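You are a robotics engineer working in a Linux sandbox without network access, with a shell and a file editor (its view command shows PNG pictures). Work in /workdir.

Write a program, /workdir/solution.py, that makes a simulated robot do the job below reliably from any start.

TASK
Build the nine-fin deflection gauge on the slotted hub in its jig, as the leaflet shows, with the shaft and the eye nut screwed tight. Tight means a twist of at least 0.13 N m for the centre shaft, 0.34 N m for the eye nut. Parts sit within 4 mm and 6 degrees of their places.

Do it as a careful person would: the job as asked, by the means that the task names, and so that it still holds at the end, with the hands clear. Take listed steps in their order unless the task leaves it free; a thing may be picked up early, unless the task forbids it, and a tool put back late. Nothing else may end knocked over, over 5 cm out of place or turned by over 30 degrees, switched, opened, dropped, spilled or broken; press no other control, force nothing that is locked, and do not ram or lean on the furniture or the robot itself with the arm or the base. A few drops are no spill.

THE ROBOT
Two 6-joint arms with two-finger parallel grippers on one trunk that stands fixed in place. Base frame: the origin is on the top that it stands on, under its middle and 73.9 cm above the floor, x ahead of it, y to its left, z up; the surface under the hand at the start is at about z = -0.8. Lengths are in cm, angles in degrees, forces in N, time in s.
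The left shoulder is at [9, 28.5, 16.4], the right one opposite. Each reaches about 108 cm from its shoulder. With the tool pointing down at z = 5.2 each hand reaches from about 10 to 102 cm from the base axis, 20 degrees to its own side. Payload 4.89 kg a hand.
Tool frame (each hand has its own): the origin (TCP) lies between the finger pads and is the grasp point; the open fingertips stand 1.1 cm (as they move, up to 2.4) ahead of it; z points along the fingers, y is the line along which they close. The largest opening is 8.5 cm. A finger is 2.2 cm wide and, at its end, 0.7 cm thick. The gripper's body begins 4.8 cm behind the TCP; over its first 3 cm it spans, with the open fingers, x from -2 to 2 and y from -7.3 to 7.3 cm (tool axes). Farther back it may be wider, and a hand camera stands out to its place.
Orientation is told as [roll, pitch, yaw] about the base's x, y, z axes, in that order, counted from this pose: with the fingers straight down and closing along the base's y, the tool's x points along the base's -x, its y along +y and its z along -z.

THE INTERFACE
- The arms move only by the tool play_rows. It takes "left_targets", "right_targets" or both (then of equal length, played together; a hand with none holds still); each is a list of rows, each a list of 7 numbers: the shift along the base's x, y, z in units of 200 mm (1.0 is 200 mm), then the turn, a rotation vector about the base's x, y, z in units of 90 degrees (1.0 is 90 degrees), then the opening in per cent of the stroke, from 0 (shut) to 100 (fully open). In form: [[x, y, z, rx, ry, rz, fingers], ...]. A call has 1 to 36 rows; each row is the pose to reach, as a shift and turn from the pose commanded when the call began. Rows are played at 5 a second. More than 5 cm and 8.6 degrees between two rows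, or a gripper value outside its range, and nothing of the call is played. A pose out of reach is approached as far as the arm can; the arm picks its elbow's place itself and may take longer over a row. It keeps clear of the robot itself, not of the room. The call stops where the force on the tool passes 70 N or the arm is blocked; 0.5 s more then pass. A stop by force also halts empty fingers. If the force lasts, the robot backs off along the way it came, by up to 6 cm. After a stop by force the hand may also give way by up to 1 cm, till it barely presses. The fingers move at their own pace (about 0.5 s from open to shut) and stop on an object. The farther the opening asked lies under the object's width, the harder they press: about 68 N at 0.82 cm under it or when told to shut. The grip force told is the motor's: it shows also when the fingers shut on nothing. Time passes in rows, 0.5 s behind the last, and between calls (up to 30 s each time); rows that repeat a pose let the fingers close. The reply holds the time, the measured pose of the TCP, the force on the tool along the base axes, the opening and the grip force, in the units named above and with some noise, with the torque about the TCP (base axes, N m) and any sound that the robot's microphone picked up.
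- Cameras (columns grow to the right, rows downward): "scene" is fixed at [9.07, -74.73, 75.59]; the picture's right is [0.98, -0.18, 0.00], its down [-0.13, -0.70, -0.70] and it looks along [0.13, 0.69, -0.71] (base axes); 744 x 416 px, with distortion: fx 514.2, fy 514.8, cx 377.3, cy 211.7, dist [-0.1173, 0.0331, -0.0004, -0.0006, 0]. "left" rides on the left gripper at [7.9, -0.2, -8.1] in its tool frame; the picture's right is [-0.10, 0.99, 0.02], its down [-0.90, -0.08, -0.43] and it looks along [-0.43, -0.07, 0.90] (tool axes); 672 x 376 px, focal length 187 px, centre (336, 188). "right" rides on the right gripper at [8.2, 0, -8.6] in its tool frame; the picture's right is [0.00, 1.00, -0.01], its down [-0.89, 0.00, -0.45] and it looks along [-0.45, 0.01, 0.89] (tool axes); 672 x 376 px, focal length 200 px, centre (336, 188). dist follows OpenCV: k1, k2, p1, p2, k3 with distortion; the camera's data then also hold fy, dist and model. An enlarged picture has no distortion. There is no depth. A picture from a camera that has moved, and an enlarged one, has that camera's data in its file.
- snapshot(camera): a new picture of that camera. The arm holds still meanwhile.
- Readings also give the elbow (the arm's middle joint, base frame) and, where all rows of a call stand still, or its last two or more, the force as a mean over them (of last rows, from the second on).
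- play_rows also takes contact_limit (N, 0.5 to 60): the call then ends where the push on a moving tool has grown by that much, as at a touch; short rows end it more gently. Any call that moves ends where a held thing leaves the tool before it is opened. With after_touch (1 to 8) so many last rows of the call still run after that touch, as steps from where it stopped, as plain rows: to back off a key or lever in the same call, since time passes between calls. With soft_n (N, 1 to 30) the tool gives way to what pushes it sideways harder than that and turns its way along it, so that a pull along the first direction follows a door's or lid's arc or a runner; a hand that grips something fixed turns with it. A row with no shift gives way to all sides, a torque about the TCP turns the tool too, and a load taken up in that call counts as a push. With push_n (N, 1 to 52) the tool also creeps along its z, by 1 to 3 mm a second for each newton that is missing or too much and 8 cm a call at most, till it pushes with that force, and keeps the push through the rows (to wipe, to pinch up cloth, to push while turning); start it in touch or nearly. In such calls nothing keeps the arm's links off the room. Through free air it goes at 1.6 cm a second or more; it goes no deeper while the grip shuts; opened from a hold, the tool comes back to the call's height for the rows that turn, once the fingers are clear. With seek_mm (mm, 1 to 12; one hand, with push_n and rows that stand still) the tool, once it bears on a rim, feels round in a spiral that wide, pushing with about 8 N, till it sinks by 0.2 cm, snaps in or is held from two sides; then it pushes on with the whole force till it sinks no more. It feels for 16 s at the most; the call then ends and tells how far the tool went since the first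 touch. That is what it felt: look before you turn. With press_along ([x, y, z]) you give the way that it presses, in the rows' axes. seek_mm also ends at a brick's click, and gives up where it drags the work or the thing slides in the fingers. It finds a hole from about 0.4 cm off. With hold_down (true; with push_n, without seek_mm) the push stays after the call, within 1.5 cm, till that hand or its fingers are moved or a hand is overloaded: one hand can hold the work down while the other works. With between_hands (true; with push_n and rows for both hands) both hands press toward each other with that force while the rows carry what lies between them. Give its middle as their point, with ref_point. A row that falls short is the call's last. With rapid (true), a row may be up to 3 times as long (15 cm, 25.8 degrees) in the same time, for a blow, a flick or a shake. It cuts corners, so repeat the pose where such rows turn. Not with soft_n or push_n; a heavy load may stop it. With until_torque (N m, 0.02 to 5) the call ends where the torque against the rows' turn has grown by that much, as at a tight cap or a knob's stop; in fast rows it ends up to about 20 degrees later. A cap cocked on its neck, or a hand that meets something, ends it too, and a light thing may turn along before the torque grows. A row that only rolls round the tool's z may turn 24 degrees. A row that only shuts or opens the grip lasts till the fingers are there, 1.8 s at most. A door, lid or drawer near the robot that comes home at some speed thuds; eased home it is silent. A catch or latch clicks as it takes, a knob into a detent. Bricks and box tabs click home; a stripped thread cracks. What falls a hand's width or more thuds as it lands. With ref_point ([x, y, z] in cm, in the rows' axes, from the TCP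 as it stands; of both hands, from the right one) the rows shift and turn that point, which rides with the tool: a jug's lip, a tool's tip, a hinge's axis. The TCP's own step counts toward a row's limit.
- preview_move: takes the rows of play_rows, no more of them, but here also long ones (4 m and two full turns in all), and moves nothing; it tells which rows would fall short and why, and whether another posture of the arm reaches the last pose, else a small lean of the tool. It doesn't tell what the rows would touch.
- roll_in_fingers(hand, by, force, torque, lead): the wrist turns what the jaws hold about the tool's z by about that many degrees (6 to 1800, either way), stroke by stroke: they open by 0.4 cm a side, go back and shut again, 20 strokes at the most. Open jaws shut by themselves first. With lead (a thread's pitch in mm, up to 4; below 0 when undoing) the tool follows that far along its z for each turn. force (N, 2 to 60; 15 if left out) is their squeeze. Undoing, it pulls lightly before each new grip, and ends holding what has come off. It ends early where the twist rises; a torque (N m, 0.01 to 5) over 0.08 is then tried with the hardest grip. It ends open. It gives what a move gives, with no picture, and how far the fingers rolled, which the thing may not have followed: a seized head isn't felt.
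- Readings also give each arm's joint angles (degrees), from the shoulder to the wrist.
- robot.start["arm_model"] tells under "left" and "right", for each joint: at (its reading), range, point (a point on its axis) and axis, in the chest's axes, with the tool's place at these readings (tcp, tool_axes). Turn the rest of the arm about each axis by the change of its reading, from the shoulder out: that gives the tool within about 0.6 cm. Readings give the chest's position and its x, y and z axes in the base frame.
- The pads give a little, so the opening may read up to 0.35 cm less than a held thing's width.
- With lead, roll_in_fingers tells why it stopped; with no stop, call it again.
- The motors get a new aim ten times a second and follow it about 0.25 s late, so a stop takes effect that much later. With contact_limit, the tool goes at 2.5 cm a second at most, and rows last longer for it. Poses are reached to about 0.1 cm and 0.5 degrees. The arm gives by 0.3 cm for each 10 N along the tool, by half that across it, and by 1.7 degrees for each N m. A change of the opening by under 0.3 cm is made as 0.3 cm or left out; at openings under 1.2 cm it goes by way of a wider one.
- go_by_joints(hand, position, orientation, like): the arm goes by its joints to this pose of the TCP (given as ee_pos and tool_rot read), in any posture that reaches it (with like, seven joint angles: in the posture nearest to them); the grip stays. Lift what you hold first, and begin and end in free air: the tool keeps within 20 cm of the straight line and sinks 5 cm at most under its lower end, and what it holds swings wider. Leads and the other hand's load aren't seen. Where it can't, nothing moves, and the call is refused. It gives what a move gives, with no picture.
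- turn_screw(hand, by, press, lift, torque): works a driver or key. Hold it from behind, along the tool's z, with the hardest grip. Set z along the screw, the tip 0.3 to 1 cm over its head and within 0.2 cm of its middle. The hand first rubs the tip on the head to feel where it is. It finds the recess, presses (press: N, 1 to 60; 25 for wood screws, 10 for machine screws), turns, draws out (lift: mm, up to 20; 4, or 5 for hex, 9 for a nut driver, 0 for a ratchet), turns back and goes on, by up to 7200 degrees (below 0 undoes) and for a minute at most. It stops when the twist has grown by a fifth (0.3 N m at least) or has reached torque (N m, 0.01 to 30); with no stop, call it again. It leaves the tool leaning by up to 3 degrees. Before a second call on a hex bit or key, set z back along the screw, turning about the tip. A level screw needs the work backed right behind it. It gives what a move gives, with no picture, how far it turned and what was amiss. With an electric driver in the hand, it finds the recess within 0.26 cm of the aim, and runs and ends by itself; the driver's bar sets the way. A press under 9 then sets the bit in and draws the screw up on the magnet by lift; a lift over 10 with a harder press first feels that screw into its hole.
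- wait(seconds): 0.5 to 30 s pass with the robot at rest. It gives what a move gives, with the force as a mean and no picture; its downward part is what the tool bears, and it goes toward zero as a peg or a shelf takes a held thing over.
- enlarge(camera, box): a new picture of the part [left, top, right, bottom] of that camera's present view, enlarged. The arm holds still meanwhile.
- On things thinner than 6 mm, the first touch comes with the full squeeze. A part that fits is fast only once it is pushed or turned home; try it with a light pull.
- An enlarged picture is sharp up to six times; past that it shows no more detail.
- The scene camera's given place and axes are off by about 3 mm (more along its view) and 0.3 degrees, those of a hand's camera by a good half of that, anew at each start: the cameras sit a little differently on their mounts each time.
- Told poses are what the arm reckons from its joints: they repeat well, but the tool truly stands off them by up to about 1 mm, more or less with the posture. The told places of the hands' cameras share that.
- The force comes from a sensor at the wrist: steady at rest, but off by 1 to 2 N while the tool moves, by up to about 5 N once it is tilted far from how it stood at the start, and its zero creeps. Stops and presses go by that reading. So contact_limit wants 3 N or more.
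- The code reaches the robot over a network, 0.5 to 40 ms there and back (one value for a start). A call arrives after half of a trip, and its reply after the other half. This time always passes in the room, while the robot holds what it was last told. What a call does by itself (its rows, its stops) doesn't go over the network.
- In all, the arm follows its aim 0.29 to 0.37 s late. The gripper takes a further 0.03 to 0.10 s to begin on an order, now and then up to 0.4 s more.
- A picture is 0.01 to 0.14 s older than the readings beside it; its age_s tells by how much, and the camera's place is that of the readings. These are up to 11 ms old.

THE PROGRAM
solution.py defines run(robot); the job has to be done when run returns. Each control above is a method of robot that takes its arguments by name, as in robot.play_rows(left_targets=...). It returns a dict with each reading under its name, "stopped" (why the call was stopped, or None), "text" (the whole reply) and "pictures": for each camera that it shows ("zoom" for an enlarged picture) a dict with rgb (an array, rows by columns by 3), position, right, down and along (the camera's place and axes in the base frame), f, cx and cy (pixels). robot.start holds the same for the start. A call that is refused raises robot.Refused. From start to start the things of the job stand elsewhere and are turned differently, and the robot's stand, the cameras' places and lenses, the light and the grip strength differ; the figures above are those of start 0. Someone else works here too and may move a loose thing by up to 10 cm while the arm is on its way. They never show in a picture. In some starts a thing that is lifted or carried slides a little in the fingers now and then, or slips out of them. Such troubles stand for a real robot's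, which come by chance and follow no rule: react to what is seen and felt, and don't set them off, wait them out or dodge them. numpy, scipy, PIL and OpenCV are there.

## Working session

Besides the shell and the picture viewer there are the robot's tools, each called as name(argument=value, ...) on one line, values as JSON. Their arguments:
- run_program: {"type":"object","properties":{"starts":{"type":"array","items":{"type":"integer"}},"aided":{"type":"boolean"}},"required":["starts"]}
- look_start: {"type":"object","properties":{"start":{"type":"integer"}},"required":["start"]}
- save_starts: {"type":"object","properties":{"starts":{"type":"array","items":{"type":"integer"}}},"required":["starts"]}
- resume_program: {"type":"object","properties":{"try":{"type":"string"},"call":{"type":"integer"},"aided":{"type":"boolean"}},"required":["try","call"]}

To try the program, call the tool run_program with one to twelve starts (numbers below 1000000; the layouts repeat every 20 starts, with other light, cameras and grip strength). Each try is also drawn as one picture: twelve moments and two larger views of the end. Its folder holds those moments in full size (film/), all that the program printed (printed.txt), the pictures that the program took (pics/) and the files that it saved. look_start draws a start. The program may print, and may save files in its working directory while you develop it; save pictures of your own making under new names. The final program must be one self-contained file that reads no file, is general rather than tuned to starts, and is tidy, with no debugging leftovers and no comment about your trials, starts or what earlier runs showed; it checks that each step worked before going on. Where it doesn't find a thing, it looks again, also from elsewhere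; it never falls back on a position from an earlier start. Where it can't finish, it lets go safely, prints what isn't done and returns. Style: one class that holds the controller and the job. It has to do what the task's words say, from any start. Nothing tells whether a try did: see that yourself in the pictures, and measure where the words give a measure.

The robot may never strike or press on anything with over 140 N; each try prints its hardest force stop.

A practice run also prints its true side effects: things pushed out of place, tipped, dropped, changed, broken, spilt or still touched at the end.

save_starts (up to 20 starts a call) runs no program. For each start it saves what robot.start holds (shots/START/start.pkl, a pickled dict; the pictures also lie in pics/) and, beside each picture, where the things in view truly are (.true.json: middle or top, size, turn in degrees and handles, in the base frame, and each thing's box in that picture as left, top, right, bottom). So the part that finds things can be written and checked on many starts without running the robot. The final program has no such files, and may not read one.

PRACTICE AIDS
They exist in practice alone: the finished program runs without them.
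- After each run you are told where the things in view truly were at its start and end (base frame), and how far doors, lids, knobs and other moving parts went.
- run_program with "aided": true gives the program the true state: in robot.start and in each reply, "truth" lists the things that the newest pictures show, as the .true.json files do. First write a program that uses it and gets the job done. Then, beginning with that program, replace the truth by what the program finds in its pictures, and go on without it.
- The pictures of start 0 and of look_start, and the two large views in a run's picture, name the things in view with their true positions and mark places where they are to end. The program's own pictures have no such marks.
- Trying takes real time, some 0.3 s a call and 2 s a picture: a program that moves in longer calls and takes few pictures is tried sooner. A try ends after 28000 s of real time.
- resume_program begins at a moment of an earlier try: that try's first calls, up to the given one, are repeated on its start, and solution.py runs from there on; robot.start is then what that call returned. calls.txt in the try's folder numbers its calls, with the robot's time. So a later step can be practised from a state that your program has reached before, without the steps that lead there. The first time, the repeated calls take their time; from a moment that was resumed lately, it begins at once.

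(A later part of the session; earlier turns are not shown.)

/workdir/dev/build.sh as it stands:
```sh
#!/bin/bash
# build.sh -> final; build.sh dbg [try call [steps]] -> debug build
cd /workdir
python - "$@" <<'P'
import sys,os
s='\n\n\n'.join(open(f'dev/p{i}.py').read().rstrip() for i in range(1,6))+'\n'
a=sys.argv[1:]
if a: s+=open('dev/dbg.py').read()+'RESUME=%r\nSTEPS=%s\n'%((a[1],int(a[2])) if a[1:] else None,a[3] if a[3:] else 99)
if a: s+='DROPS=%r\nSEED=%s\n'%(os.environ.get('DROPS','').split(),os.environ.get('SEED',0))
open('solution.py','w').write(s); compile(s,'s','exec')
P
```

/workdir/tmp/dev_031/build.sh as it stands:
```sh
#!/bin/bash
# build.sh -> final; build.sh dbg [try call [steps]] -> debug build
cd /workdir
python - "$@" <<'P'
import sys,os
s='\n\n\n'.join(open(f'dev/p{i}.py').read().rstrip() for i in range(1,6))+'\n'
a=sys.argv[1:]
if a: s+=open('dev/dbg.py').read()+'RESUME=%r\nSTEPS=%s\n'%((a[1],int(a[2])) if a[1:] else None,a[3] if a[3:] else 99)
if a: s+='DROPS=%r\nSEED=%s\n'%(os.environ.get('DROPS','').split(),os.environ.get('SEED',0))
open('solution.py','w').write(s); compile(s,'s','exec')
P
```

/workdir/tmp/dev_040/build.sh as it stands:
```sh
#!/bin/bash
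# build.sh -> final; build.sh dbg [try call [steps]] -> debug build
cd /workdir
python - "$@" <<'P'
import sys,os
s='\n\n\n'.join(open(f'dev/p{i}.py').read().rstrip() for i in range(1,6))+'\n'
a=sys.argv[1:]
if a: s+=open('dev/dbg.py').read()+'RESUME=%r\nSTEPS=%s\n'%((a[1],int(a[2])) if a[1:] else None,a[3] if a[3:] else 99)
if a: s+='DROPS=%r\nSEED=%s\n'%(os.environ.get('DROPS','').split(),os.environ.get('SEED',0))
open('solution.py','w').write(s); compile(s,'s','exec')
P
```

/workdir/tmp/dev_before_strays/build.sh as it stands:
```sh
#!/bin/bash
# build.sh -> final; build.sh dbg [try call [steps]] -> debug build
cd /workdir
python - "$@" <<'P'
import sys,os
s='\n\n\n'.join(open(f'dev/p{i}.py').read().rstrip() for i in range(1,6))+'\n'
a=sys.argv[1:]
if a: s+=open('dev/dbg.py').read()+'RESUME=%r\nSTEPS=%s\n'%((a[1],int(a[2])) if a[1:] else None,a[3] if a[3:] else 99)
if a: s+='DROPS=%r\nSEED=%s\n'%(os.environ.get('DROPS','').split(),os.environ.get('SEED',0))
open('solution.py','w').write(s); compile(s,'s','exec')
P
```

```bash
cd /workdir; sed -n 278,510p dev/p5.py
```

```text
                    + distance / 80 + abs(aside) / 3 + abs(q[:, 5] - now[5]) / 900)
            for sight in sights:
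                cost += np.exp(-(norm(R @ unit(line) - unit(sight)) / .4) ** 2)
            options.append((cost.min(), q[cost.argmin()]))
        self.opening[hand] = STROKE
        self.travel(hand, min(options, key=lambda option: option[0])[1])

    def calibrate(self, hand, hub):
        """Learns how this hand's camera sits from all-round views of the hub; gives the hub and the views."""
        self.park(OTHER[hand])
        azimuth, views = posture(hand, hub.p, FINGERS_DOWN)[0], []
        for yaw, distance, tilt in CALIBRATION:
            R = downward(azimuth + yaw, tilt)
            q = posture(hand, hub.p - distance * R[:, 2], R)
            if self.crowding(hand, q[None], STROKE)[0] < 1:
                self.travel(hand, q)
                views.append(self.zoom(hand, hub.p[None], 7))
        self.error[hand], hub = calibration(views, hub, self.error[hand])
        return hub, views

    def find_hub(self):
        """Finds the hub, and by it the cameras' errors, the bench's height and the parts' size."""
        for yaw in SURVEY_YAWS:
            views = self.survey(yaw)
            self.map_room()
            for guess in hub_candidates(views)[:1]:
                guesses = [thing('hub', guess.p, guess.R, (wide, wide, 1)) for wide in np.arange(.8, 1.12, .03)]
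                hub = search(guesses, nearest_pieces(views, guess, 2, 3), lattice(1.4, .2), .2)
                try:
                    (right, close), (left, _) = (self.calibrate(hand, hub) for hand in HANDS[::-1])
                except RuntimeError:
                    continue
                hub = thing('hub', (left.p + right.p) / 2, right.R, (left.size + right.size) / 2)
                hub.size[2] = (right.p[2] - bench_height(close, right.p - HUB_HEIGHT * UP, 1.6)) / HUB_HEIGHT
                self.error['left'][6:], self.error['right'][6:] = hub.p - left.p, hub.p - right.p
                self.built, self.size, self.bench = [hub], hub.size, hub.p[2] - HUB_HEIGHT * hub.size[2]
                for view in views + self.overviews:
                    remount(view, self.error[view.hand])
                return views
        raise LookupError("the slotted hub isn't to be seen")

    def lacking(self, kind):
        """How many parts of this kind are neither fitted nor held nor known to rest somewhere."""
        known = [*self.built, *self.loose, *self.load.values()]
        return ORDER.count(kind) - sum(part.kind == kind for part in known if part)

    def take_stock(self, views, least=.6):
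        """Looks in these views for every part whose place isn't known."""
        for kind in ('cap', 'collar', 'shaft', 'fin', 'nut', 'washer'):
            if self.lacking(kind):
                batches = sightings(views, kind, self.size, self.bench, self.built + self.loose, self.free_seats(kind))
                for part in likeliest(batches, self.lacking(kind), self.phantoms, least):
                    self.loose.append(part)
                    if kind == 'fin' and upright(part) and part.p[2] < self.bench + RACK_HEIGHT / 2:
                        self.fixtures.append(thing('rack', part.p, frame(UP, part.R[:, 0]), part.size))

    def look_round(self, place):
        """Views of the bench round a place, from all sides."""
        point, views = place * LEVEL + (self.bench + 4) * UP, []
        hand = min(HANDS, key=lambda hand: norm(point - SHOULDER[hand]))
        for _ in range(ALL_ROUND):
            self.stand_off(hand, point, [view.eye - point for view in views], 32)
            views.append(self.zoom(hand, point[None], 19))
        return views

    def search_further(self):
        """Looks for the missing parts in another way each time: over the whole bench, or round the gauge."""
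        if (yaw := next(self.searches)) is None:
            self.take_stock(self.look_round(self.built[0].p), .8)
        else:
            self.take_stock(self.survey(yaw))
            self.map_room()

    def locate(self, kind):
        """The part of this kind to take next; looks again, and from elsewhere, if none is known."""
        if self.missed_at is not None:
            place, self.missed_at = self.missed_at, None
            self.take_stock(self.look_round(place), .92)
        searched = 0
        while not (parts := [part for part in self.loose if part.kind == kind]):
            if searched > len(SURVEY_YAWS):
                raise LookupError(f'no {PARTS[kind].name} is to be seen within reach')
            self.search_further()
            searched += 1
        return min(parts, key=self.precedence)

    def precedence(self, part):
        """A fallen part goes first where the fingers get at it freely, and otherwise last."""
        tries = len(self.tries_at(part))
        if part.kind == 'fin' and not upright(part):
            tries += -1.5 if any(way.crowding < 1.3 for way in self.grasps_in_reach(part)) else 5
        return tries, norm(part.p - self.built[0].p)

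    def tries_at(self, part):
        return [way for way in self.tried_grasps
                if way.part.kind == part.kind and norm(middle_of(way.part) - middle_of(part)) < 2]

    def give_up(self, part, why):
        """Stops believing in a part, so that it is looked for anew."""
        self.loose = [other for other in self.loose if other is not part]
        self.phantoms.append(part)
        raise RuntimeError(why)

    def examine(self, part, views, reach):
        """Measures a loose part anew, and gives it up if the newest view doesn't show it there."""
        loose = [other for other in self.loose if other is not part]
        seen, score = measure(part, views, self.built + loose, reach)
        latest = likeness(seen, cut(views[-1:], seen, .5), lattice(.2, .1), self.built + loose).max()
        if score < .32 + .8 * lent_likeness(seen) or latest < .5 * score:
            self.missed_at = part.p
            self.give_up(part, "it isn't where it seemed to be")
        self.loose = loose + [seen]
        return seen

    # ------------------------------------------------------------ handling

    def free_seats(self, kind):
        """The places on the gauge for a part of this kind, one for each slot's direction."""
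        hub = self.built[0]
        seats = [thing(kind, hub.p + R @ (PARTS[kind].seat * hub.size), R, hub.size)
                 for R in turn(UP, np.arange(9) * 40.) @ hub.R]
        return [seat for seat in seats
                if not any(part.kind == kind and norm(part.p - seat.p) < .7 for part in self.built)]

    def best_seat(self, hand, load):
        """The cost and the place of the best seat; slots that are awkward for the other hand go first."""
        seats = self.free_seats(load.kind)
        p, R = map(np.array, zip(*(carrying(load, seat) for seat in seats)))
        cost = self.approach_cost(hand, p, R, STANDING[load.kind][2], rises=(1, 4, 8), finger_room=.2)
        if load.kind == 'fin':
            cost += [COLLISION * overlaps(seat, self.loose) + overlaps(seat, self.missed_seats) for seat in seats]
            cost -= abs(posture(OTHER[hand], p, R)[:, 5]) / 2000
        else:
            cost += abs(posture(hand, p, R)[:, 5] - (90 if load.kind == 'nut' else .5 * self.posture(hand)[5])) / 500
        return cost.min(), seats[cost.argmin()]

    def grasps_in_reach(self, part):
        """The grasps of the part that either hand can come down to."""
        for hand in HANDS:
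            for opening, (*ways,) in groupby(grasps(part, self.bench), lambda way: way.opening):
                p, R = np.array([way.p for way in ways]), np.array([way.R for way in ways])
                crowdings = self.approach_cost(hand, p, R, opening, spare=part)
                for way, q, crowding in zip(ways, posture(hand, p, R), crowdings):
                    way.hand, way.crowding = hand, crowding
                    way.cost += crowding + abs(q[5]) / 1500 + (q[1] / 110) ** 2
                    if crowding < COLLISION:
                        yield way

    def plan_grasp(self, part):
        """The hand and the grasp that keep clearest of everything and differ from those that failed."""
        ways, resting = list(self.grasps_in_reach(part)), {hand: self.parked(hand) for hand in HANDS}
        if not ways:
            self.give_up(part, 'neither hand can get at it')
        for way in ways:
            way.cost += .1 * resting[way.hand] + sum(.3 + 2 * np.exp(-difference(old, way) ** 2)
                                                     for old in self.tries_at(part) if old.hand == way.hand)
            if part.kind == 'fin' and not lies(part):
                way.cost += self.best_seat(way.hand, in_tool(part, way.p, way.R))[0]
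        return min(ways, key=lambda way: way.cost)

    def shut_on(self, hand, part, width):
        """Shuts the fingers and gives the part as they hold it, if they stop at its width."""
        load = in_tool(part, *self.pose(hand))
        self.grip(hand, 0)
        if not max(width - .45, .2) < self.width(hand) < width + .3:
            self.grip(hand, max(width, self.width(hand)) + 1.5)
            raise RuntimeError("the fingers didn't close on it")
        self.gripped[hand] = self.width(hand)
        return load

    def descend(self, way):
        """Brings the open fingers down round the part; at a low part, till they touch what it lies on."""
        hand, growth = way.hand, fingertip(way.width) - fingertip(way.opening)
        self.glide(hand, way.hover - 1.5 * way.back, way.R, pace=1)
        if flat(way.part) or lies(way.part):
            self.glide(hand, way.p + way.back, way.R, pace=.35, contact_limit=5)
            short = self.lower(hand, way.p - growth * way.back, self.force_at_rest(hand), 4, way.back)
            self.shift(hand, (max(growth, -short * (not lies(way.part))) - .02) * way.back)
        else:
            touched = self.glide(hand, way.p, way.R, pace=.35, contact_limit=5)
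            short = (self.pose(hand)[0] - way.p) @ way.back
            if touched:
                self.shift(hand, (.3 + growth) * way.back)
        if short > (.5 if way.part.kind in THREADED and lies(way.part) else .35):
            raise RuntimeError('the fingers met something beside it')

    def draw_out(self, hand, back):
        """Raises a part that was lying, first moving it out from under whatever overhangs it."""
        self.shift(hand, 1.2 * back, pace=.4, contact_limit=12)
        (p, R), steps = self.pose(hand), lattice(7.5, 1.5)
        paths = np.array([steps / 3, steps / 1.5] + [steps + rise * UP for rise in (0, 1.5, 3, 4.5, 6, 8, 11, 15)])
        q = posture(hand, (p + paths).reshape(-1, 3), R)
        cost = self.crowding(hand, q, self.width(hand), load_balls(self.load[hand], 0)).reshape(len(paths), -1)
        for step in (steps[(cost.max(0) + cost.mean(0) + norm(steps) / 20).argmin()], 2.5 * UP):
            self.shift(hand, step, pace=.5, contact_limit=12)

    def pick(self, part):
        """Looks at the part from several sides, takes it and lifts it; gives the hand that has it."""
        if len(tries := self.tries_at(part)) % 4 == 3:
            self.tried_grasps.append(tries[-1])
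            self.missed_at = part.p
            self.give_up(part, "it can't be taken from there")
        way, views = self.plan_grasp(part), []
        hand, point = way.hand, middle_of(part) * LEVEL + top_of(part) * UP
        for _ in range(1 + lies(part)):
            sights = [way.R @ (self.camera[hand].eye - 8 * UP)] + [view.eye - point for view in views]
            self.stand_off(hand, point, sights, spare=part)
            views.append(self.look_at(hand, part))
        part = self.examine(part, views, 1.2)
        plan = self.plan_grasp(part)
        hand = plan.hand
        self.tried_grasps.append(plan)
        self.park(OTHER[hand])
        self.opening[hand] = plan.opening
        self.go(hand, plan.hover, plan.R)
        part = self.examine(part, views + [self.look_at(hand, part, 1.)], .36)
        way = min(grasps(part, self.bench), key=lambda way: difference(way, plan) + way.cost / 100)
        way.hand = hand
        self.descend(way)
        self.load[hand], self.origin = self.shut_on(hand, way.part, way.width), way.part
        self.loose = [other for other in self.loose if other is not part]
        if lies(part):
            self.draw_out(hand, way.back)
        else:
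            self.shift(hand, 3.5 * way.back, pace=1)
        return hand

    def plan_meeting(self, giver):
        """The giver's posture at which the other hand can best take its load by the top, and that hand's turn."""
        taker, load, options = OTHER[giver], self.load[giver], []
        spot = free_spot(load)
        for x, y, z, rise, swing in product((24, 33, 42), (-12, 0, 12), (30, 38), (25, 40, 55), (-25, 0, 25)):
            axis = unit(heading(90. * INWARD[giver] + swing) + np.tan(np.radians(rise)) * UP)
```

```bash
cd /workdir; cat dev/p4.py
```

```text
# ---------------------------------------------------------------- how the parts rest and are held

# name, seat on the hub, depth of the fit, likeness beyond doubt
PARTS = {kind: Record(name=name, seat=np.array(seat), depth=depth, plain=plain) for kind, name, seat, depth, plain in (
    ('shaft', 'centre shaft', (0, 0, 1.3), .85, .4),
    ('fin', 'fin', (2.16, 0, -TAB_HEIGHT), TAB_HEIGHT, .4),
    ('cap', 'nose cap', (0, 0, 10.83), 6.7, .4),
    ('washer', 'brass washer', (0, 0, 14.92), 2.6, .52),
    ('collar', 'red collar', (0, 0, 15.42), 2.1, .58),
    ('nut', 'eye nut', (0, 0, 16.92), .75, .55))}
ORDER = ['shaft'] + 9 * ['fin'] + ['cap', 'washer', 'collar', 'nut']
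THREADED = ('shaft', 'nut')
CAP_TOP = HUB_HEIGHT + 13.15
ALL_ROUND = 5

# a point to grip at, how far the fingertips go past it, how wide the part is there and,
# where it isn't the usual, how far from their middle leaning pads may take it
STANDING = {'shaft': ((0, 0, 11.6), -.35, 1.49),
            'fin': ((2.37, 0, FIN_HEIGHT), 3.65, .53),
            'cap': ((0, 0, 2.4), -.12, 3.2),
            'washer': ((0, 0, 0), 0, 3.44, .95),
            'collar': ((0, 0, 0), -.05, 4.1),
            'nut': ((0, 0, EYE_HEIGHT), 1.15, .97)}
LYING = {'shaft': [((0, 0, z), .8, 2.55) for z in (5.5, 8, 2.5)],
         'fin': [((FIN_WIDTH / 2, 0, z), .3, FIN_WIDTH) for z in (7.13, 5, 9.26)] + [((1.12, 0, .2), .3, 2.25)],
         'nut': [((0, 0, EYE_HEIGHT), .8, 4.57), ((0, 0, .4), .3, 2.74, .2)]}

# the tool's tilts, and its turns with their awkwardness
LYING_APPROACHES = {'shaft': ((0, 10, 20, 35, 50), {0: 0, 180: 2}),
                    'fin': ((0, 20, 35, 50), {0: 0, 180: .3}),
                    'nut': ((0, 10, 20, 30, 42), {0: 0, 15: .2, -15: .2, 30: .7, -30: .7, 180: 2, 152: 2.7, -152: 2.7})}


def middle_of(part):
    return at(part, DRAWINGS[part.kind].box.mean(0))


def top_of(part):
    return at(part, DRAWINGS[part.kind].box)[:, 2].max()


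def lies(part):
    return part.kind in LYING and part.R[2, 2] < .8


def upright(part):
    return part.R[2, 2] > .997


def flat(part):
    return np.ptp(at(part, DRAWINGS[part.kind].box)[:, 2]) < 1.3


def lent_likeness(part):
    """The likeness that the straight edges of other things may lend to a long part that is taken to lie."""
    return lies(part) * {'fin': .28, 'shaft': .12}.get(part.kind, 0)


def end_for_end(fin):
    return thing('fin', at(fin, FIN_HEIGHT * UP), fin.R * (1, -1, -1), fin.size)


def leanings(part, most):
    """The part and, as a fin has play in a slot, that fin leaning to either side."""
    leans = np.arange(-most, most + .1, .75) if part.kind == 'fin' and not lies(part) else [0.]
    return [moved(part, R=turn(part.R[:, 0], lean)) for lean in leans]


def tiltings(part, most):
    """The part, tilted by up to this much to every side about the point where it is gripped."""
    pivot = at(part, STANDING[part.kind][0])
    return [moved(part, (R - AXES) @ (part.p - pivot), R) for R in turn(lattice(most, most / 3))]


def swivels(part, axis, most):
    """The part and, as a nut's round eye doesn't tell where its base is, that nut swung about its eye."""
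    angles = np.arange(-most, most + .1, 4) if part.kind == 'nut' else np.zeros(1)
    return [moved(part, (R - AXES) @ (part.p - core_of(part)), R) for R in turn(axis, angles)]


def attitudes(kind, size, bench):
    """Sets of guesses at how the part rests, the likeliest first, each with the heights of its clearest edges."""
    wide, _, tall = size

    def standing(foot, edges, step=360):
        z = bench + foot * tall
        return [thing(kind, z * UP, R, size) for R in turn(UP, np.arange(0., 360, step))], z + np.array(edges) * tall

    def lying(height, rise, edge, step):
        axes = heading(np.arange(0., 360, step)) + np.tan(np.radians(rise)) * UP
        return [thing(kind, (bench + height) * UP, frame(z, np.cross(UP, z)), size) for z in axes], [bench + edge]

    if kind == 'fin':
        return [standing(RACK_FLOOR, (FIN_HEIGHT - TAB_HEIGHT, FIN_HEIGHT), 7.5), lying(.27 * wide, 0, .4, 4)]
    if kind == 'shaft':
        first, *others = (standing(foot, (11.6, 15.3, SHAFT_HEIGHT)) for foot in (BOARD_HEIGHT, 0, HUB_HEIGHT + 1))
        return [first, lying(1.28 * wide, 0, 1.2, 4), *others]
    if kind == 'nut':
        on_its_side = [lying(1.35 * wide, -11.5, .8, 15), lying(1.25 * wide + BOARD_HEIGHT * tall, -25, 1.1, 15),
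                       lying(1.37 * wide, 5, 1.5, 15)]
        return on_its_side + [standing(foot, (1.4, EYE_HEIGHT + EYE_RADIUS), 15) for foot in (0, BOARD_HEIGHT, CAP_TOP)]
    edges = {'cap': (1.85, 4.1), 'washer': (.4,), 'collar': (.7,)}[kind]
    return [standing(foot, edges) for foot in (0, BOARD_HEIGHT, RACK_HEIGHT, CAP_TOP)]


def nearest_pieces(views, part, margin, count=8):
    middle = middle_of(part)
    showing = [view for view in views if shown(view, project(view, middle), -60)]
    return cut(sorted(showing, key=lambda view: norm(view.eye - middle))[:count], part, margin)


def neighbours(part, others):
    return [other for other in others if norm(middle_of(other) - middle_of(part)) < 16]


def core_of(part):
    return at(part, EYE_HEIGHT * UP) if part.kind == 'nut' else middle_of(part)


def overlaps(part, others):
    """Whether the part would share its room with one of the others, or be a ring that hovers over a ring."""
    def clash(other):
        if {part.kind, other.kind} <= {'washer', 'collar', 'nut'}:
            return norm((core_of(other) - core) * (1, 1, .4)) < 2
        room = float(part.kind == 'fin' and (upright(part) or other.kind == 'fin'))
        return thing_gaps(np.r_[core, 0], [other]) < room

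    core = core_of(part)
    return any(map(clash, others))


def cocked(seat):
    """The ways in which a part may jam askew on the way into its seat."""
    if seat.kind != 'fin':
        return tiltings(moved(seat, .6 * UP), 9)
    return [moved(seat, np.interp(tilt, (5, 9, 18), (0, .95, 1.65)) * UP, turn(seat.R[:, 1], tilt))
            for tilt in np.arange(-4., 19)]


def seen_on(seat, views, others, askew=False):
    """The part as the views show it on or just over this seat, and its likeness there."""
    pieces, others = cut(views, seat, .5 + 2 * askew), neighbours(seat, others)
    guesses = [moved(seat, z * UP) for z in np.arange(-.4, 2.1, .2)] + leanings(seat, 3) + askew * cocked(seat)
    start = search(guesses, pieces, lattice(.16, .08), .08, others)
    seen = fit(start, pieces, np.array([.1, .1, .3, 1, 1, 3]) * (1 + askew), .2 * (1 + askew), others)
    return seen, likeness(seen, pieces, others=others)[0]


def sightings(views, kind, size, bench, known, seats):
    """Batches of parts that the views may show, each with its likeness as a share of one beyond doubt.

    Views from all round one place also show a part that has come to rest askew.
    """
    def refined(guesses, askew, plain=0.):
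        for guess in [guess for guess in guesses if not overlaps(guess, known)][:24]:
            pieces, near = nearest_pieces(views, guess, .5), neighbours(guess, known * askew)
            if askew:
                guess = guess if kind == 'fin' else search(tiltings(guess, 15), pieces, lattice(.3, .3), .3)
                part = fit(guess, pieces, [.5, .5, .5, 6, 6, 6], .5, near)
            else:
                part = fit(guess, pieces, [.5, .5, .2, 0, 0, 5 * (kind in LYING)], .3)
            if kind == 'fin' and part.R[2, 2] < 0:
                part = end_for_end(part)
            if not overlaps(part, known):
                beyond_doubt = max(plain, PARTS[kind].plain + lent_likeness(part))
                yield part, likeness(part, pieces, others=near)[0] / beyond_doubt

    all_round = len(views) == ALL_ROUND
    if kind == 'fin' and all_round:
        in_slots = [seen_on(seat, views, known, askew=True) for seat in seats if not overlaps(seat, known)]
        fallen = refined(fallen_fins(views, size, bench, known), True, .6)
        yield [*((fin, score / .5) for fin, score in in_slots), *fallen]
    batch = 6 + 2 * ORDER.count(kind)
    for rank, (guesses, heights) in enumerate(attitudes(kind, size, bench)):
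        places = candidates(views, guesses, heights, batch if rank or all_round else 4 * batch)
        for first in range(0, len(places), batch):
            yield refined(places[first:first + batch], all_round and kind in ('shaft', 'cap', 'nut'))


def likeliest(batches, count, phantoms, least):
    """Up to so many of the sighted parts whose share is above the least; false sightings count against a place."""
    scored, found = [], []
    for batch in batches:
        scored += [(share - .15 * sum(overlaps(part, [old]) for old in phantoms if old.kind == part.kind), part)
                   for part, share in batch]
        found, sure = [], 0
        for score, part in sorted(scored, key=lambda pair: -pair[0]):
            if score > least and len(found) < count and not overlaps(part, found):
                found.append(part)
                sure += score > 1
        if sure == count:
            break
    return found


def stature(views, fins, bench):
    """The parts' size in height, by the fins that stand in their racks."""
    fins = [moved(fin, (bench + RACK_FLOOR * fin.size[2] - fin.p[2]) * UP) for fin in fins]
    return np.median([fit(fin, nearest_pieces(views, fin, .5), [.3, .3, 0, 0, 0, 3, 0, .04]).size[2] for fin in fins])


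def find_fixtures(views, hub, bench):
    """The jig's foot, and the parts board if the views show it."""
    guesses = [thing('jig', hub.p * LEVEL + bench * UP, R @ hub.R, hub.size) for R in turn(UP, np.arange(9) * 40.)]
    jig = search(guesses, nearest_pieces(views, guesses[0], 3), lattice(.2, .2), .3, [hub])
    guesses = [thing('board', bench * UP, R, hub.size) for R in turn(UP, np.arange(0., 180, 2))]
    fixtures, best = [jig], .4
    for guess in candidates(views, guesses, [bench + BOARD_HEIGHT * hub.size[2]], 12):
        if all(norm((guess.p - shoulder) * LEVEL) > 12 for shoulder in SHOULDER.values()):
            pieces, along = nearest_pieces(views, guess, 3), np.outer(np.arange(-3, 3, .15), guess.R[:, 0])
            board = fit(search([guess], pieces, along, .15), pieces, [.5, .5, 0, 0, 0, 2])
            if (score := likeness(board, pieces)[0]) > best:
                fixtures, best = [jig, board], score
    return fixtures


def measure(part, views, others, reach):
    """The part where these close views show it, and its likeness there."""
    pieces = cut(views, part, reach)
    others = neighbours(part, others)
    spin = 5 * (lies(part) or part.kind in ('fin', 'nut'))
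    guesses = [moved(guess, middle_of(part) - middle_of(guess)) for guess in leanings(part, 4.5)]
    start = search(guesses, pieces, lattice(reach, .12), .12, others)
    start = search(swivels(start, UP, 180), pieces, lattice(.24, .12), .12, others)
    free = fit(start, pieces, [.5, .5, .3, 4, 4, spin], .35, others)
    score = likeness(free, pieces, others=others)[0]
    if free.R[2, 2] > .99:
        plumb = thing(part.kind, part.p, frame(UP, part.R[:, 0]), part.size)
        plumb = fit(moved(plumb, middle_of(free) - middle_of(plumb)), pieces, [.5, .5, .3, 0, 0, spin], .25, others)
        if (plumb_score := likeness(plumb, pieces, others=others)[0]) > score - .04:
            return plumb, plumb_score
    return free, score


def sighted(part, views, axes, slack):
    """A held part as these views show it, given how far it may be off along these axes."""
    pieces = cut(views, part, .4)
    start = search(swivels(part, part.R[:, 1], 16), pieces, lattice(.3, .1) @ axes.T, .1)
    seen = fit(start, pieces, slack, .3, axes=axes)
    return seen if likeness(seen, pieces)[0] > .3 else part


def holding(part, spot, R, back, floor=-99.):
    """The grasp of this spot by a tool that comes from the back, its fingertips staying above the floor.

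    A leaning tool grips near the lower corner of its pads.
    """
    point, depth, width = at(part, spot[0]), spot[1], spot[2] * part.size[0]
    lean, farthest = R[:, 0] @ back, spot[3] if spot[3:] else .7
    aside = np.clip(4 * lean, -farthest, farthest)
    tips = point + aside * R[:, 0] + ((1.1 - abs(aside)) * abs(lean) - depth) * back
    raised = max(floor + 1.1 * abs(R[2, 0]) + (width / 2 + .7) * abs(R[2, 1]) - tips[2], 0)
    tips = tips + raised * back
    rise = ((at(part, DRAWINGS[part.kind].box) - tips) @ back).max() + 1.1 * abs(lean) + 2.5
    p = tips - fingertip(width) * R[:, 2]
    return Record(part=part, p=p, R=R, back=back, hover=p + rise * back, width=width, opening=width + 1.7,
                  shallow=max(raised - .7 * abs(lean) - .17, 0))


def holds(part):
    """Where the part can be taken: the part, the spot and its rank, the side to come from and the camera's side."""
    if not lies(part):
        yield part, STANDING[part.kind], 0, part.R[:, 2], part.R[:, 0]
    elif part.kind == 'fin':
        for fin in (part, end_for_end(part)):
            edge, face, _ = (fin.R * np.sign(fin.R[2])).T
            if edge[2] > .4:
                for rank, z in enumerate((7.13, 5)):
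                    yield fin, ((FIN_WIDTH * (fin.R[2, 0] > 0), 0, z), 1.6, .53), rank, edge, -fin.R[:, 2]
            rolls = (0, min(edge[2], .25))[:1 + int(edge[2] > .05)] if face[2] > .4 else ()
            for (rank, (point, depth, width)), roll in product(enumerate(LYING['fin']), rolls):
                spot = point, depth + roll * width / 2, width
                yield fin, spot, rank + 4 * roll, unit(face + roll * edge), -fin.R[:, 2]
    else:
        across = part.R[:, 0] if part.kind == 'nut' and abs(part.R[2, 0]) > .1 else unit(np.cross(UP, part.R[:, 2]))
        for rank, spot in enumerate(LYING[part.kind]):
            yield part, spot, rank, unit(UP - across * across[2]), -part.R[:, 2]


def grasps(part, bench):
    """The ways to take the part from where it rests, each with its own awkwardness.

    A lying part is taken so that its top stays free for the other hand, and square to any but its first spot.
    """
    if lies(part):
        tilts, yaws = LYING_APPROACHES[part.kind]
    else:
        tilts = 0, 10, 20, 30
        yaws = {0: 0, 180: .3} if part.kind in ('fin', 'nut') else dict.fromkeys(range(0, 360, 10), 0)
    ways, tilts = [], tilts + tuple(-tilt for tilt in tilts[1:])
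    for (taken, spot, rank, back, ahead), yaw, tilt in product(holds(part), yaws, tilts):
        way = holding(taken, spot, turn(back, yaw) @ frame(-back, ahead) @ turn(LEFT, tilt), back, bench)
        way.cost = .3 * rank + yaws[yaw] + abs(tilt) / 40 + (tilt / max(tilts)) ** 2
        over_top = max(-way.R[:, 2] @ taken.R[:, 2], 0) * lies(part)
        if over_top < (.1 if part.kind == 'fin' else .4) and not (rank and yaw % 180):
            way.cost += 6 * over_top + 15 * way.shallow * (part.kind == 'fin')
            way.opening -= .7 * (lies(part) and part.kind != 'nut')
            ways.append(way)
    return ways


def difference(way, other):
    """How unlike two grasps are; from about 1 on they have little in common."""
    return np.hypot(norm(turn_of(way.R @ other.R.T)) / 25, norm(way.p - other.p) / 3)


def free_spot(load):
    """Where a second hand takes a part that is held lying: by its top, away from the nearer finger."""
    point, depth, width = STANDING[load.kind]
    return point + .7 * load.R[0, 0] * np.sign(load.R[0, 2]) * AHEAD * (load.kind == 'nut'), depth, width


def in_tool(part, p, R):
    return thing(part.kind, (part.p - p) @ R, R.T @ part.R, part.size)


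def carrying(load, goal):
    """The tool's pose that brings its load to the goal."""
    R = goal.R @ load.R.T
    return goal.p - R @ load.p, R


def load_balls(load, sag):
    """Balls in the tool's axes that fill the load, also where it would be after sliding this far."""
    rows = {'fin': [(x, 0, z, 1) for x, end, count in ((1, .8, 6), (4.2, 3.3, 4))
                    for z in np.linspace(end, FIN_HEIGHT - end, count)],
            'shaft': [(0, 0, z, 1.4) for z in range(1, 16, 2)], 'nut': [(0, 0, 1, 1.6), (0, 0, EYE_HEIGHT, 2.3)],
            'cap': [(*(4.3 * heading(a) + 1.2 * UP), 1.4) for a in np.arange(12) * 30.]}.get(load.kind, [(0, 0, 1, 2)])
    balls = np.c_[at(load, np.array(rows)[:, :3]), np.array(rows)[:, 3]]
    return np.r_[balls, balls + (0, 0, sag, 0)]
```

```bash
cd /workdir; cat dev/dbg.py; cat tmp/tr.sh tmp/lg.sh; ls runs/049_start455 | head -80; grep -n "nut" runs/049_start455/log.txt | cut -c1-220 | head -40
```

```text
import sys, time, pickle, os, traceback, json
np.set_printoptions(precision=2,suppress=True,linewidth=200)
LOG=open("log.txt","w"); ME=[None]
def print(*a): LOG.write("%6.1f #%d "%(ME[0].now['t'],ME[0].n)+" ".join(map(str,a))+"\n"); LOG.flush()
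NAMES={'cap':'nose cap','shaft':'centre shaft','washer':'brass washer','collar':'red collar','nut':'eye nut','fin':'gauge fin','hub':'slotted hub'}
def off(part):
    T=[t for t in ME[0].now.get('truth') or [] if t['name']==NAMES[part.kind]]; m=middle_of(part)
    s='%s at %s tilt %.1f yaw %.0f'%(part.kind,m,np.degrees(np.arccos(np.clip(part.R[2,2],-1,1))),bearing(part.R[:,2 if lies(part) else 0]))
    if T: t=min(T,key=lambda t:norm(m-t['centre'])); s+=' | off %s tilt %s yaw %s'%(m-t['centre'],t.get('tilt'),t.get('yaw'))
    return s
def draw(tag,part,pieces,others=()):
    ims=[]
    for v in pieces[-4:]:
        k=360/max(v.rgb.shape[:2]); im=cv2.resize(v.rgb,None,fx=k,fy=k,interpolation=cv2.INTER_CUBIC); im=np.clip(im*min(2.2,220/np.percentile(im,98)),0,255).astype(np.uint8)
        for u in (project(v,seen_edges(part,v,others)[0])+.5)*k-.5: cv2.circle(im,(int(round(u[0]*16)),int(round(u[1]*16))),9,(0,255,0),-1,cv2.LINE_AA,4)
        ims.append(np.pad(im,((0,362-im.shape[0]),(0,2),(0,0))))
    if ims: cv2.imwrite('o%04d_%s_%s.jpg'%(ME[0].n,tag,part.kind),np.hstack(ims)[:,:,::-1])
_fit,_like,_measure,_detect=fit,likeness,measure,likeliest; LAST=[None]
def likeness(part,pieces,shifts=np.zeros((1,3)),others=(),step=0.):
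    r=_like(part,pieces,shifts,others,step); LAST[0]=(part,pieces,others,r.max()); return r
def measure(part,views,others,reach):
    r,s=_measure(part,views,others,reach); print('  measure %.2f'%s,off(r)); draw('m',r,cut(views,r,.5),others); return r,s
def likeliest(batches,count,*a):
    S=[]
    def spy():
        for b in batches: b=list(b); S.extend(b); yield b
    r=_detect(spy(),count,*a); print(' detect',S and S[0][0].kind,count,'->',len(r),'best left %.2f'%max([s for p,s in S if not overlaps(p,r)]+[0]))
    for p in r: print('    %.2f'%[s for q,s in S if q is p][0],off(p))
    return r
def last(tag):
    p,pc,o,s=LAST[0]; print('  %s %.2f'%(tag,s),off(p)); draw(tag,p,pc,o)
_sighted=sighted
def sighted(*a): r=_sighted(*a); last('sight'); return r
class Dbg(GaugeBuilder):
    n=0
    def call(s,control,**a):
        s.n+=1
        if a.get('contact_limit')==12 and len(a.get('left_targets') or a['right_targets'])>0 and sys._getframe(2).f_code.co_name=='travel': print('  slowly',len(a.get('left_targets') or a['right_targets']))
        try: return GaugeBuilder.call(s,control,**a)
        finally:
            ex=[l[:130] for l in s.now['text'].split('\n') if not l.startswith(('left_','right_','chest','t:','left joints','right joints','taken','stops so far')) and 'as much as was asked' not in l and 'of its own' not in l]
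            if ex: print('   >',control,ex)
    def place(s,hand,seat):
        k=s.load[hand].kind; s.rng=getattr(s,'rng',None) or np.random.default_rng(int(abs(s.bench)*1e6)+SEED)
        s.done=getattr(s,'done',[])
        if s.done.count(k)<DROPS.count(k) and (k!='fin' or s.rng.random()<.12*DROPS.count(k)+.1 or len(s.built)==10):
            s.done.append(k); load=s.load[hand]; depth=PARTS[k].depth*s.size[2]; p,R=carrying(load,seat)
            q=s.route(hand,posture(hand,p+(depth+(3.5 if k in LYING else 1.8))*UP,R)); i=s.rng.integers(len(q)); j=max(i-6,0)
            if j: s.play(hand,*poses(hand,q[:j]))
            P,Rs=poses(hand,q[j:i+3]); p0,R0=s.pose(hand); w=s.width(hand)+.7
            rows=np.c_[(P-p0)/20,turn_of(Rs@R0.T)/90,np.where(np.arange(len(P))>=i-j,100*w/STROKE,0)]
            s.load[hand]=None; s.opening[hand]=w; s.call('play_rows',**{hand+'_targets':rows.tolist()}); s.missed_at=s.pose(hand)[0]
            print('DROP',k); raise RuntimeError('forced %s row %d/%d at %s'%(k,i,len(q),s.missed_at))
        return GaugeBuilder.place(s,hand,seat)
    def look_round(s,place):
        r=GaugeBuilder.look_round(s,place); print('   truth',[(t['name'],t['centre'],t.get('tilt')) for t in s.now.get('truth') or [] if t['name']==NAMES[s.kind] and (s.kind!='fin' or t.get('tilt',0)>3)]); return r
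    def mount(s,kind):
        s.kind=kind
        pickle.dump({k:v for k,v in vars(s).items() if k not in('robot','now','overviews','room','searches')},open('state%04d.pkl'%s.n,'wb'))
        print('MOUNT',kind,len(s.built),'cpu %.0f'%time.process_time()); GaugeBuilder.mount(s,kind)
    def map_room(s):
        GaugeBuilder.map_room(s); np.savez_compressed('room.npz',floor=s.room.floor,distance=s.room.distance.astype(np.float16))
    def take_stock(s,views,*a):
        def pack(v): d=dict(vars(v)); d['rgb']=cv2.imencode('.png',v.rgb)[1]; d.pop('unblocked'); d.pop('wood',0); return d
        pickle.dump(([pack(v) for v in views],[pack(v) for v in s.overviews] if len(views)>9 else [],{k:getattr(s,k) for k in('built','loose','fixtures','phantoms','size','bench')}),open('stock%04d.pkl'%s.n,'wb'))
        print('stock size',s.size,'bench %.2f'%s.bench,off(s.built[0]),'arm',s.error['left'][6:]); GaugeBuilder.take_stock(s,views,*a)
    def prepare(s): GaugeBuilder.prepare(s); print('  fixtures',[(f.kind,f.p.round(1).tolist(),round(bearing(f.R[:,0]))) for f in s.fixtures if f.kind!='rack'])
    def plan_grasp(s,part):
        w=GaugeBuilder.plan_grasp(s,part); print('  plan',w.hand,'cost %.2f'%w.cost,posture(w.hand,w.p,w.R).round(),'cam %.1f'%(w.R[:,0]@part.R[:,2 if lies(part) else 0])); return w
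    def plan_meeting(s,g): r=GaugeBuilder.plan_meeting(s,g); print('  meeting',r[0]); return r
    def realign(s,hand,seat): r=GaugeBuilder.realign(s,hand,seat); last('realign'); print('   moved',r.p-seat.p,'q',s.posture(hand).round(),'held',off(s.held(hand))); return r
    def shut_on(s,hand,part,width):
        try: return GaugeBuilder.shut_on(s,hand,part,width)
        finally: print('  shut %.2f of %.2f'%(s.width(hand),width),s.now[hand+'_contact_force'],s.now[hand+'_grasp_force'])
    def lower(s,hand,z,free,*a): r=GaugeBuilder.lower(s,hand,z,free,*a); print('  lower short %.2f'%r,'push',s.f-free); return r
    def force_at_rest(s,hand): s.g=getattr(s,'f',0); s.f=GaugeBuilder.force_at_rest(s,hand); return s.f
    def twist(s,hand): r=GaugeBuilder.twist(s,hand); print('  twist',r,'spin %.0f z %.2f'%tuple(s.posture(hand)[[5,2]]),s.now[hand+'_contact_force']); return r
    def sits(s,hand,seat): r=GaugeBuilder.sits(s,hand,seat); last('sits'); print('   sits',r,middle_of(LAST[0][0])-middle_of(seat)); return r
def run(robot):
    if RESUME and robot.start['t']>1: robot.start={**robot.start,**robot.wait(seconds=.5),'pictures':{h:robot.snapshot(camera=h)['pictures'][h] for h in HANDS}}
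    b=ME[0]=Dbg(robot)
    try:
        if RESUME and robot.start['t']>1:
            d,n=RESUME; vars(b).update(pickle.load(open('/workdir/runs/%s/state%04d.pkl'%(d,n),'rb'))); z=np.load('/workdir/runs/%s/room.npz'%d); b.room=Record(floor=z['floor'],distance=z['distance'].astype(np.float32))
            for kind in ORDER[len(b.built)-1:][:STEPS]: b.persevere(PARTS[kind].name,b.mount,kind); kind in('shaft','nut') and b.persevere(kind,getattr(b,'tighten_'+kind))
        else: b.run()
    except Exception: print(traceback.format_exc())
    print('END cpu %.0f'%time.process_time())
#!/bin/bash
# tr.sh RUN : troubles in each try
for d in runs/$1_*; do f=$d/log.txt; [ -f $f ] || f=$d/printed.txt; echo "${d##*start}: $(grep -E '^( *[0-9.]+ #[0-9]+ )?(centre shaft|fin|nose cap|brass washer|red collar|eye nut|letting go|first look|Stopped):|passed its limit|Traceback' $f | sed -E 's/^ *[0-9.]+ //; s/ +> play_rows.*passed its/ /' | cut -c1-70 | tr '\n' ';' | cut -c1-600)"; done
#!/bin/bash
# lg.sh DIR from to [width]
awk -v a=$2 -v b=$3 '{n=substr($2,2)+0; if ($2 ~ /^#/ && n>=a && n<=b) print}' runs/$1/log.txt | grep -v 'push on the tool\|has grown\|stock size\|   truth' | cut -c8-${4:-150} | sed 's/  */ /g'
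calls.txt
film
film.png
log.txt
o0100_m_shaft.jpg
o0102_m_shaft.jpg
o0108_realign_hub.jpg
o0121_sits_shaft.jpg
o0130_sits_shaft.jpg
o0132_m_fin.jpg
o0134_m_fin.jpg
o0140_realign_hub.jpg
o0149_sits_fin.jpg
o0152_m_fin.jpg
o0155_m_fin.jpg
o0162_realign_hub.jpg
o0175_sits_fin.jpg
o0178_m_fin.jpg
o0180_m_fin.jpg
o0187_realign_hub.jpg
o0209_sits_fin.jpg
o0212_m_fin.jpg
o0215_m_fin.jpg
o0222_realign_hub.jpg
o0231_sits_fin.jpg
o0234_m_fin.jpg
o0236_m_fin.jpg
o0242_realign_hub.jpg
o0252_sits_fin.jpg
o0255_m_fin.jpg
o0258_m_fin.jpg
o0264_realign_hub.jpg
o0273_sits_fin.jpg
o0277_m_fin.jpg
o0280_m_fin.jpg
o0286_realign_hub.jpg
o0295_sits_fin.jpg
o0298_m_fin.jpg
o0301_m_fin.jpg
o0309_realign_hub.jpg
o0321_sits_fin.jpg
o0324_m_fin.jpg
o0327_m_fin.jpg
o0334_realign_hub.jpg
o0343_sits_fin.jpg
o0348_m_cap.jpg
o0350_m_cap.jpg
o0364_sits_cap.jpg
o0366_m_washer.jpg
o0369_m_washer.jpg
o0380_realign_cap.jpg
o0389_sits_washer.jpg
o0391_m_collar.jpg
o0394_m_collar.jpg
o0405_realign_cap.jpg
o0414_sits_collar.jpg
o0419_m_nut.jpg
o0421_m_nut.jpg
o0515_m_nut.jpg
o0959_m_nut.jpg
pics
printed.txt
room.npz
solution.py
state0097.pkl
state0130.pkl
state0149.pkl
state0175.pkl
state0209.pkl
state0231.pkl
state0252.pkl
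state0273.pkl
state0295.pkl
state0321.pkl
state0343.pkl
state0364.pkl
state0389.pkl
state0414.pkl
state0435.pkl
state0503.pkl
18: 109.1 #97  detect nut 1 -> 1 best left 0.00
19: 109.1 #97     1.09 nut at [23.26 -6.5   0.08] tilt 101.5 yaw -31
176: 917.3 #414 MOUNT nut 14 cpu 75
178: 926.8 #419   measure 0.74 nut at [23.18 -6.55  0.32] tilt 101.0 yaw -32
180: 932.4 #421   measure 0.68 nut at [23.18 -6.55  0.27] tilt 101.9 yaw -33
185: 955.0 #433 eye nut: it slipped out of the fingers
186: 957.8 #435 MOUNT nut 14 cpu 79
189: 975.8 #445  detect nut 1 -> 0 best left 0.92
191:1030.8 #502  detect nut 1 -> 1 best left 0.00
192:1030.8 #502     1.16 nut at [11.2  33.88  0.24] tilt 101.5 yaw -149
193:1030.8 #502 eye nut: neither hand can get at it
194:1036.2 #503 MOUNT nut 14 cpu 107
197:1052.0 #513  detect nut 1 -> 1 best left 0.74
198:1052.0 #513     0.85 nut at [50.24 -6.77 19.18] tilt 13.4 yaw 78
200:1079.4 #515   measure 0.10 nut at [50.49 -5.86 19.18] tilt 15.2 yaw 74
201:1079.4 #515 eye nut: it isn't where it seemed to be
202:1081.2 #516 MOUNT nut 14 cpu 133
205:1103.8 #527  detect nut 1 -> 0 best left 0.80
207:1168.2 #586  detect nut 1 -> 1 best left 0.66
208:1168.2 #586     1.12 nut at [11.21 33.86  0.19] tilt 101.5 yaw -149
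209:1168.2 #586 eye nut: neither hand can get at it
210:1192.5 #587 MOUNT nut 14 cpu 182
212:1227.7 #645  detect nut 1 -> 0 best left 0.86
214:1285.2 #703  detect nut 1 -> 1 best left 0.61
215:1285.2 #703     1.13 nut at [11.21 33.88  0.22] tilt 101.5 yaw -149
216:1285.2 #703 eye nut: neither hand can get at it
217:1308.0 #704 MOUNT nut 14 cpu 227
220:1323.8 #714  detect nut 1 -> 0 best left 0.87
222:1383.4 #772  detect nut 1 -> 1 best left 0.64
223:1383.4 #772     1.09 nut at [11.24 33.85  0.2 ] tilt 101.5 yaw -149
224:1383.4 #772 eye nut: neither hand can get at it
225:1407.6 #773 MOUNT nut 14 cpu 274
227:1442.8 #831  detect nut 1 -> 0 best left 0.86
229:1499.5 #889  detect nut 1 -> 0 best left 1.11
232:1537.5 #899  detect nut 1 -> 0 best left 0.68
234:1598.5 #957  detect nut 1 -> 1 best left 1.13
235:1598.5 #957     0.69 nut at [-14.5  -34.92   3.02] tilt 0.0 yaw -118
237:1626.5 #959   measure 0.15 nut at [-14.59 -35.77   3.01] tilt 0.0 yaw -119
238:1626.5 #959 eye nut: it isn't where it seemed to be
239:1628.2 #960 MOUNT nut 14 cpu 368
```

```bash
cd /workdir; tmp/lg.sh 049_start455 414 436 200; sed -n '420,436p' runs/049_start455/calls.txt | cut -c1-260; for d in runs/049_* runs/044_* runs/048_* ; do echo "$d: $(grep -A12 'MOUNT nut' $d/log.txt | grep -E 'shut' | head -2 | cut -c8-80 | tr '\n' ' ')"; done
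```

```text
#414 sits 0.73 collar at [31.14 -2.74 18.83] tilt 0.4 yaw 14
#414 sits True [-0.03 0.11 -0.18]
#414 MOUNT nut 14 cpu 75
#414 plan left cost 1.25 [-62. 41. 3. -17. 10. 29.] cam -0.9
#419 measure 0.74 nut at [23.18 -6.55 0.32] tilt 101.0 yaw -32
#419 plan left cost 1.24 [-62. 41. 3. -17. 10. 29.] cam -0.9
#421 measure 0.68 nut at [23.18 -6.55 0.27] tilt 101.9 yaw -33
#427 lower short -0.45 push [ 0. -0.7 0.2]
#429 shut 2.49 of 2.44 [-0.9, -0.8, 2.7] 71.8
#432 meeting [ 8.72 35.67 29.94 40.28 -44.09 -140.44]
#433 > play_rows ['heard: thud', 'stopped in row 27 (left hand): the held thing left the tool; the commanded pose is now the measured one']
#433 eye nut: it slipped out of the fingers
#435 MOUNT nut 14 cpu 79
420 932.4 s play_rows
421 932.4 s enlarge
422 935.4 s play_rows
423 937.1 s play_rows
424 938.1 s wait
425 940.0 s play_rows
426 941.0 s wait
427 941.8 s play_rows
428 942.7 s play_rows
429 944.0 s play_rows
430 945.2 s play_rows
431 947.1 s play_rows
432 948.8 s play_rows
433 955.0 s play_rows
434 956.1 s play_rows
435 957.8 s play_rows
436 962.6 s play_rows
runs/049_start450: #454   shut 4.52 of 4.49 [0.3, -0.4, 0.7] 35.7 #465   shut 1.01 of 0.95 [-1.3, -0.8, -3.6] 35.8 
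runs/049_start451: #396   shut 4.52 of 4.47 [-1.5, 0.0, 0.3] 38.4 #407   shut 0.99 of 0.95 [-1.2, 0.0, -2.7] 38.9 
runs/049_start452: #543   shut 4.24 of 4.08 [0.2, 0.0, 5.6] 67.3 
runs/049_start453: #395   shut 4.21 of 4.17 [-1.4, -0.5, -0.5] 46.1 #405   shut 0.92 of 0.88 [-0.3, -4.3, -0.3] 46.0 
runs/049_start454: #411   shut 2.47 of 2.44 [0.1, 0.0, -0.2] 63.4 #421   shut 0.96 of 0.87 [0.1, 1.5, 0.5] 63.8 
runs/049_start455: #429   shut 2.49 of 2.44 [-0.9, -0.8, 2.7] 71.8 
runs/049_start456: #419   shut 4.48 of 4.46 [-0.5, -0.1, -0.6] 88.2 #429   shut 0.99 of 0.95 [-1.0, -0.5, -0.2] 88.8 
runs/049_start457: #397   shut 4.60 of 4.54 [-1.3, 0.2, -0.8] 32.9 #408   shut 1.05 of 0.96 [-0.2, -3.4, -1.5] 32.7 
runs/049_start458: #412   shut 4.20 of 4.16 [-0.2, -0.1, -0.4] 85.5 #423   shut 0.92 of 0.88 [0.0, 1.0, -1.2] 85.3 
runs/049_start459: #405   shut 4.59 of 4.43 [0.1, -0.5, 2.7] 46.8 #416   shut 1.01 of 0.94 [3.1, -2.6, 0.5] 46.9 
runs/049_start460: #395   shut 4.31 of 4.10 [-0.3, -0.2, 0.0] 33.4 #405   shut 0.95 of 0.87 [-2.0, 1.4, 0.0] 33.9 
runs/044_start432: #414   shut 4.20 of 4.06 [-1.0, -0.7, -0.6] 55.0 #424   shut 0.92 of 0.86 [-1.1, -2.7, 2.0] 54.5 
runs/044_start440: #391   shut 4.32 of 4.11 [-0.2, -0.5, -0.3] 48.3 #401   shut 0.92 of 0.87 [-0.6, -1.9, 1.5] 48.2 
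runs/044_start441: #392   shut 4.12 of 4.10 [0.3, 0.3, -0.3] 71.5 #403   shut 0.93 of 0.87 [-0.5, -1.2, 0.1] 72.1 
runs/044_start442: 
runs/044_start443: #396   shut 4.68 of 4.59 [1.4, 0.4, 0.2] 94.0 #406   shut 1.04 of 0.97 [0.6, -1.0, 4.8] 95.0 
runs/044_start444: #412   shut 4.61 of 4.55 [-1.0, -1.3, 1.1] 78.6 #422   shut 0.99 of 0.97 [1.3, 0.8, 1.7] 78.8 
runs/044_start445: #398   shut 4.13 of 4.09 [0.0, -1.7, 3.7] 53.3 #408   shut 0.94 of 0.87 [-0.6, 1.0, 1.4] 53.4 
runs/044_start446: #417   shut 4.09 of 4.06 [-1.3, -0.8, 4.1] 71.3 #428   shut 0.99 of 0.86 [-1.8, 1.7, 3.0] 71.6 
runs/044_start447: #398   shut 4.68 of 4.43 [-0.1, 0.4, -0.7] 50.5 #408   shut 1.05 of 0.94 [1.5, -0.1, -0.7] 50.9 
runs/044_start448: #462   shut 4.21 of 4.13 [-0.2, 0.8, -0.9] 95.3 #472   shut 0.94 of 0.88 [-0.4, 1.8, 1.6] 95.5 
runs/044_start449: #398   shut 4.20 of 4.07 [-0.7, -0.1, 0.4] 86.7 #409   shut 0.96 of 0.86 [-0.4, -1.4, 2.2] 87.1 
runs/048_start442: #412   shut 2.65 of 2.63 [0.4, -0.5, -0.2] 77.1 #423   shut 0.97 of 0.93 [0.7, -0.4, 1.1] 77.6 
```

View /workdir/runs/049_start455/o0421_m_nut.jpg

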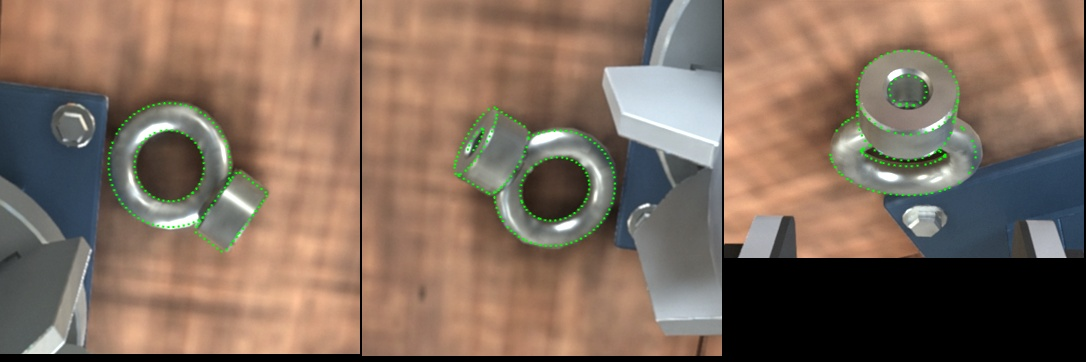

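```bash
cd /workdir
dev/build.sh dbg 049_start455 414 && wc -l solution.py
```

```text
2022 solution.py
```

resume_program(try="049_start455", call=414)

```text
start 455: the program ran to its end; ended at 1298 s after 207 calls; force stops 0; side effects: none; picture: runs/050_start455/film.png
truly, at the start (base frame, cm): gauge fin middle [32.2, -38.7, 6.4], turned -13.0 degrees; gauge fin middle [33.1, -35.0, 6.4], turned -13.0 degrees; gauge fin middle [34.0, -31.3, 6.4], turned -13.0 degrees; gauge fin middle [34.8, -27.5, 6.4], turned -13.0 degrees; gauge fin middle [35.7, -23.8, 6.4], turned -13.0 degrees; gauge fin middle [46.9, 11.7, 6.4], turned -56.0 degrees; gauge fin middle [50.0, 13.8, 6.4], turned -56.0 degrees; gauge fin middle [53.2, 15.9, 6.4], turned -56.0 degrees; gauge fin middle [56.4, 18.0, 6.4], turned -56.0 degrees; nose cap middle [16.2, 7.4, 1.1], turned -172.0 degrees; brass washer middle [40.2, 6.8, -0.4], turned 173.0 degrees; red collar middle [14.3, -1.9, -0.3], turned 31.0 degrees; centre shaft middle [15.9, -22.1, 7.9], turned 97.0 degrees; eye nut middle [23.2, -6.6, 0.2], turned 58.0 degrees; fin holder middle [50.9, 15.9, 0.5], turned 34.0 degrees; fin holder middle [32.7, -31.0, 0.5], turned 77.0 degrees
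truly, at the end (base frame, cm): gauge fin middle [27.6, -5.0, 9.7], turned -148.0 degrees; gauge fin middle [29.8, -6.7, 9.7], turned -108.0 degrees; gauge fin middle [31.0, 1.4, 9.7], turned 92.0 degrees; gauge fin middle [27.0, -2.2, 9.7], turned 172.0 degrees; gauge fin middle [28.3, 0.3, 9.7], turned 132.0 degrees; gauge fin middle [32.7, -6.6, 9.7], turned -68.0 degrees; gauge fin middle [34.8, -4.7, 9.7], turned -28.0 degrees; nose cap middle [31.1, -2.8, 16.5], turned -159.0 degrees; red collar middle [31.1, -2.8, 19.2], turned 43.0 degrees; centre shaft middle [31.1, -2.8, 13.2], turned -92.0 degrees; eye nut middle [31.1, -2.8, 22.3], turned 110.0 degrees; slotted hub middle [31.1, -2.8, 3.6], turned -98.0 degrees; leaflet middle [53.5, -22.7, 13.2], turned -100.0 degrees
```

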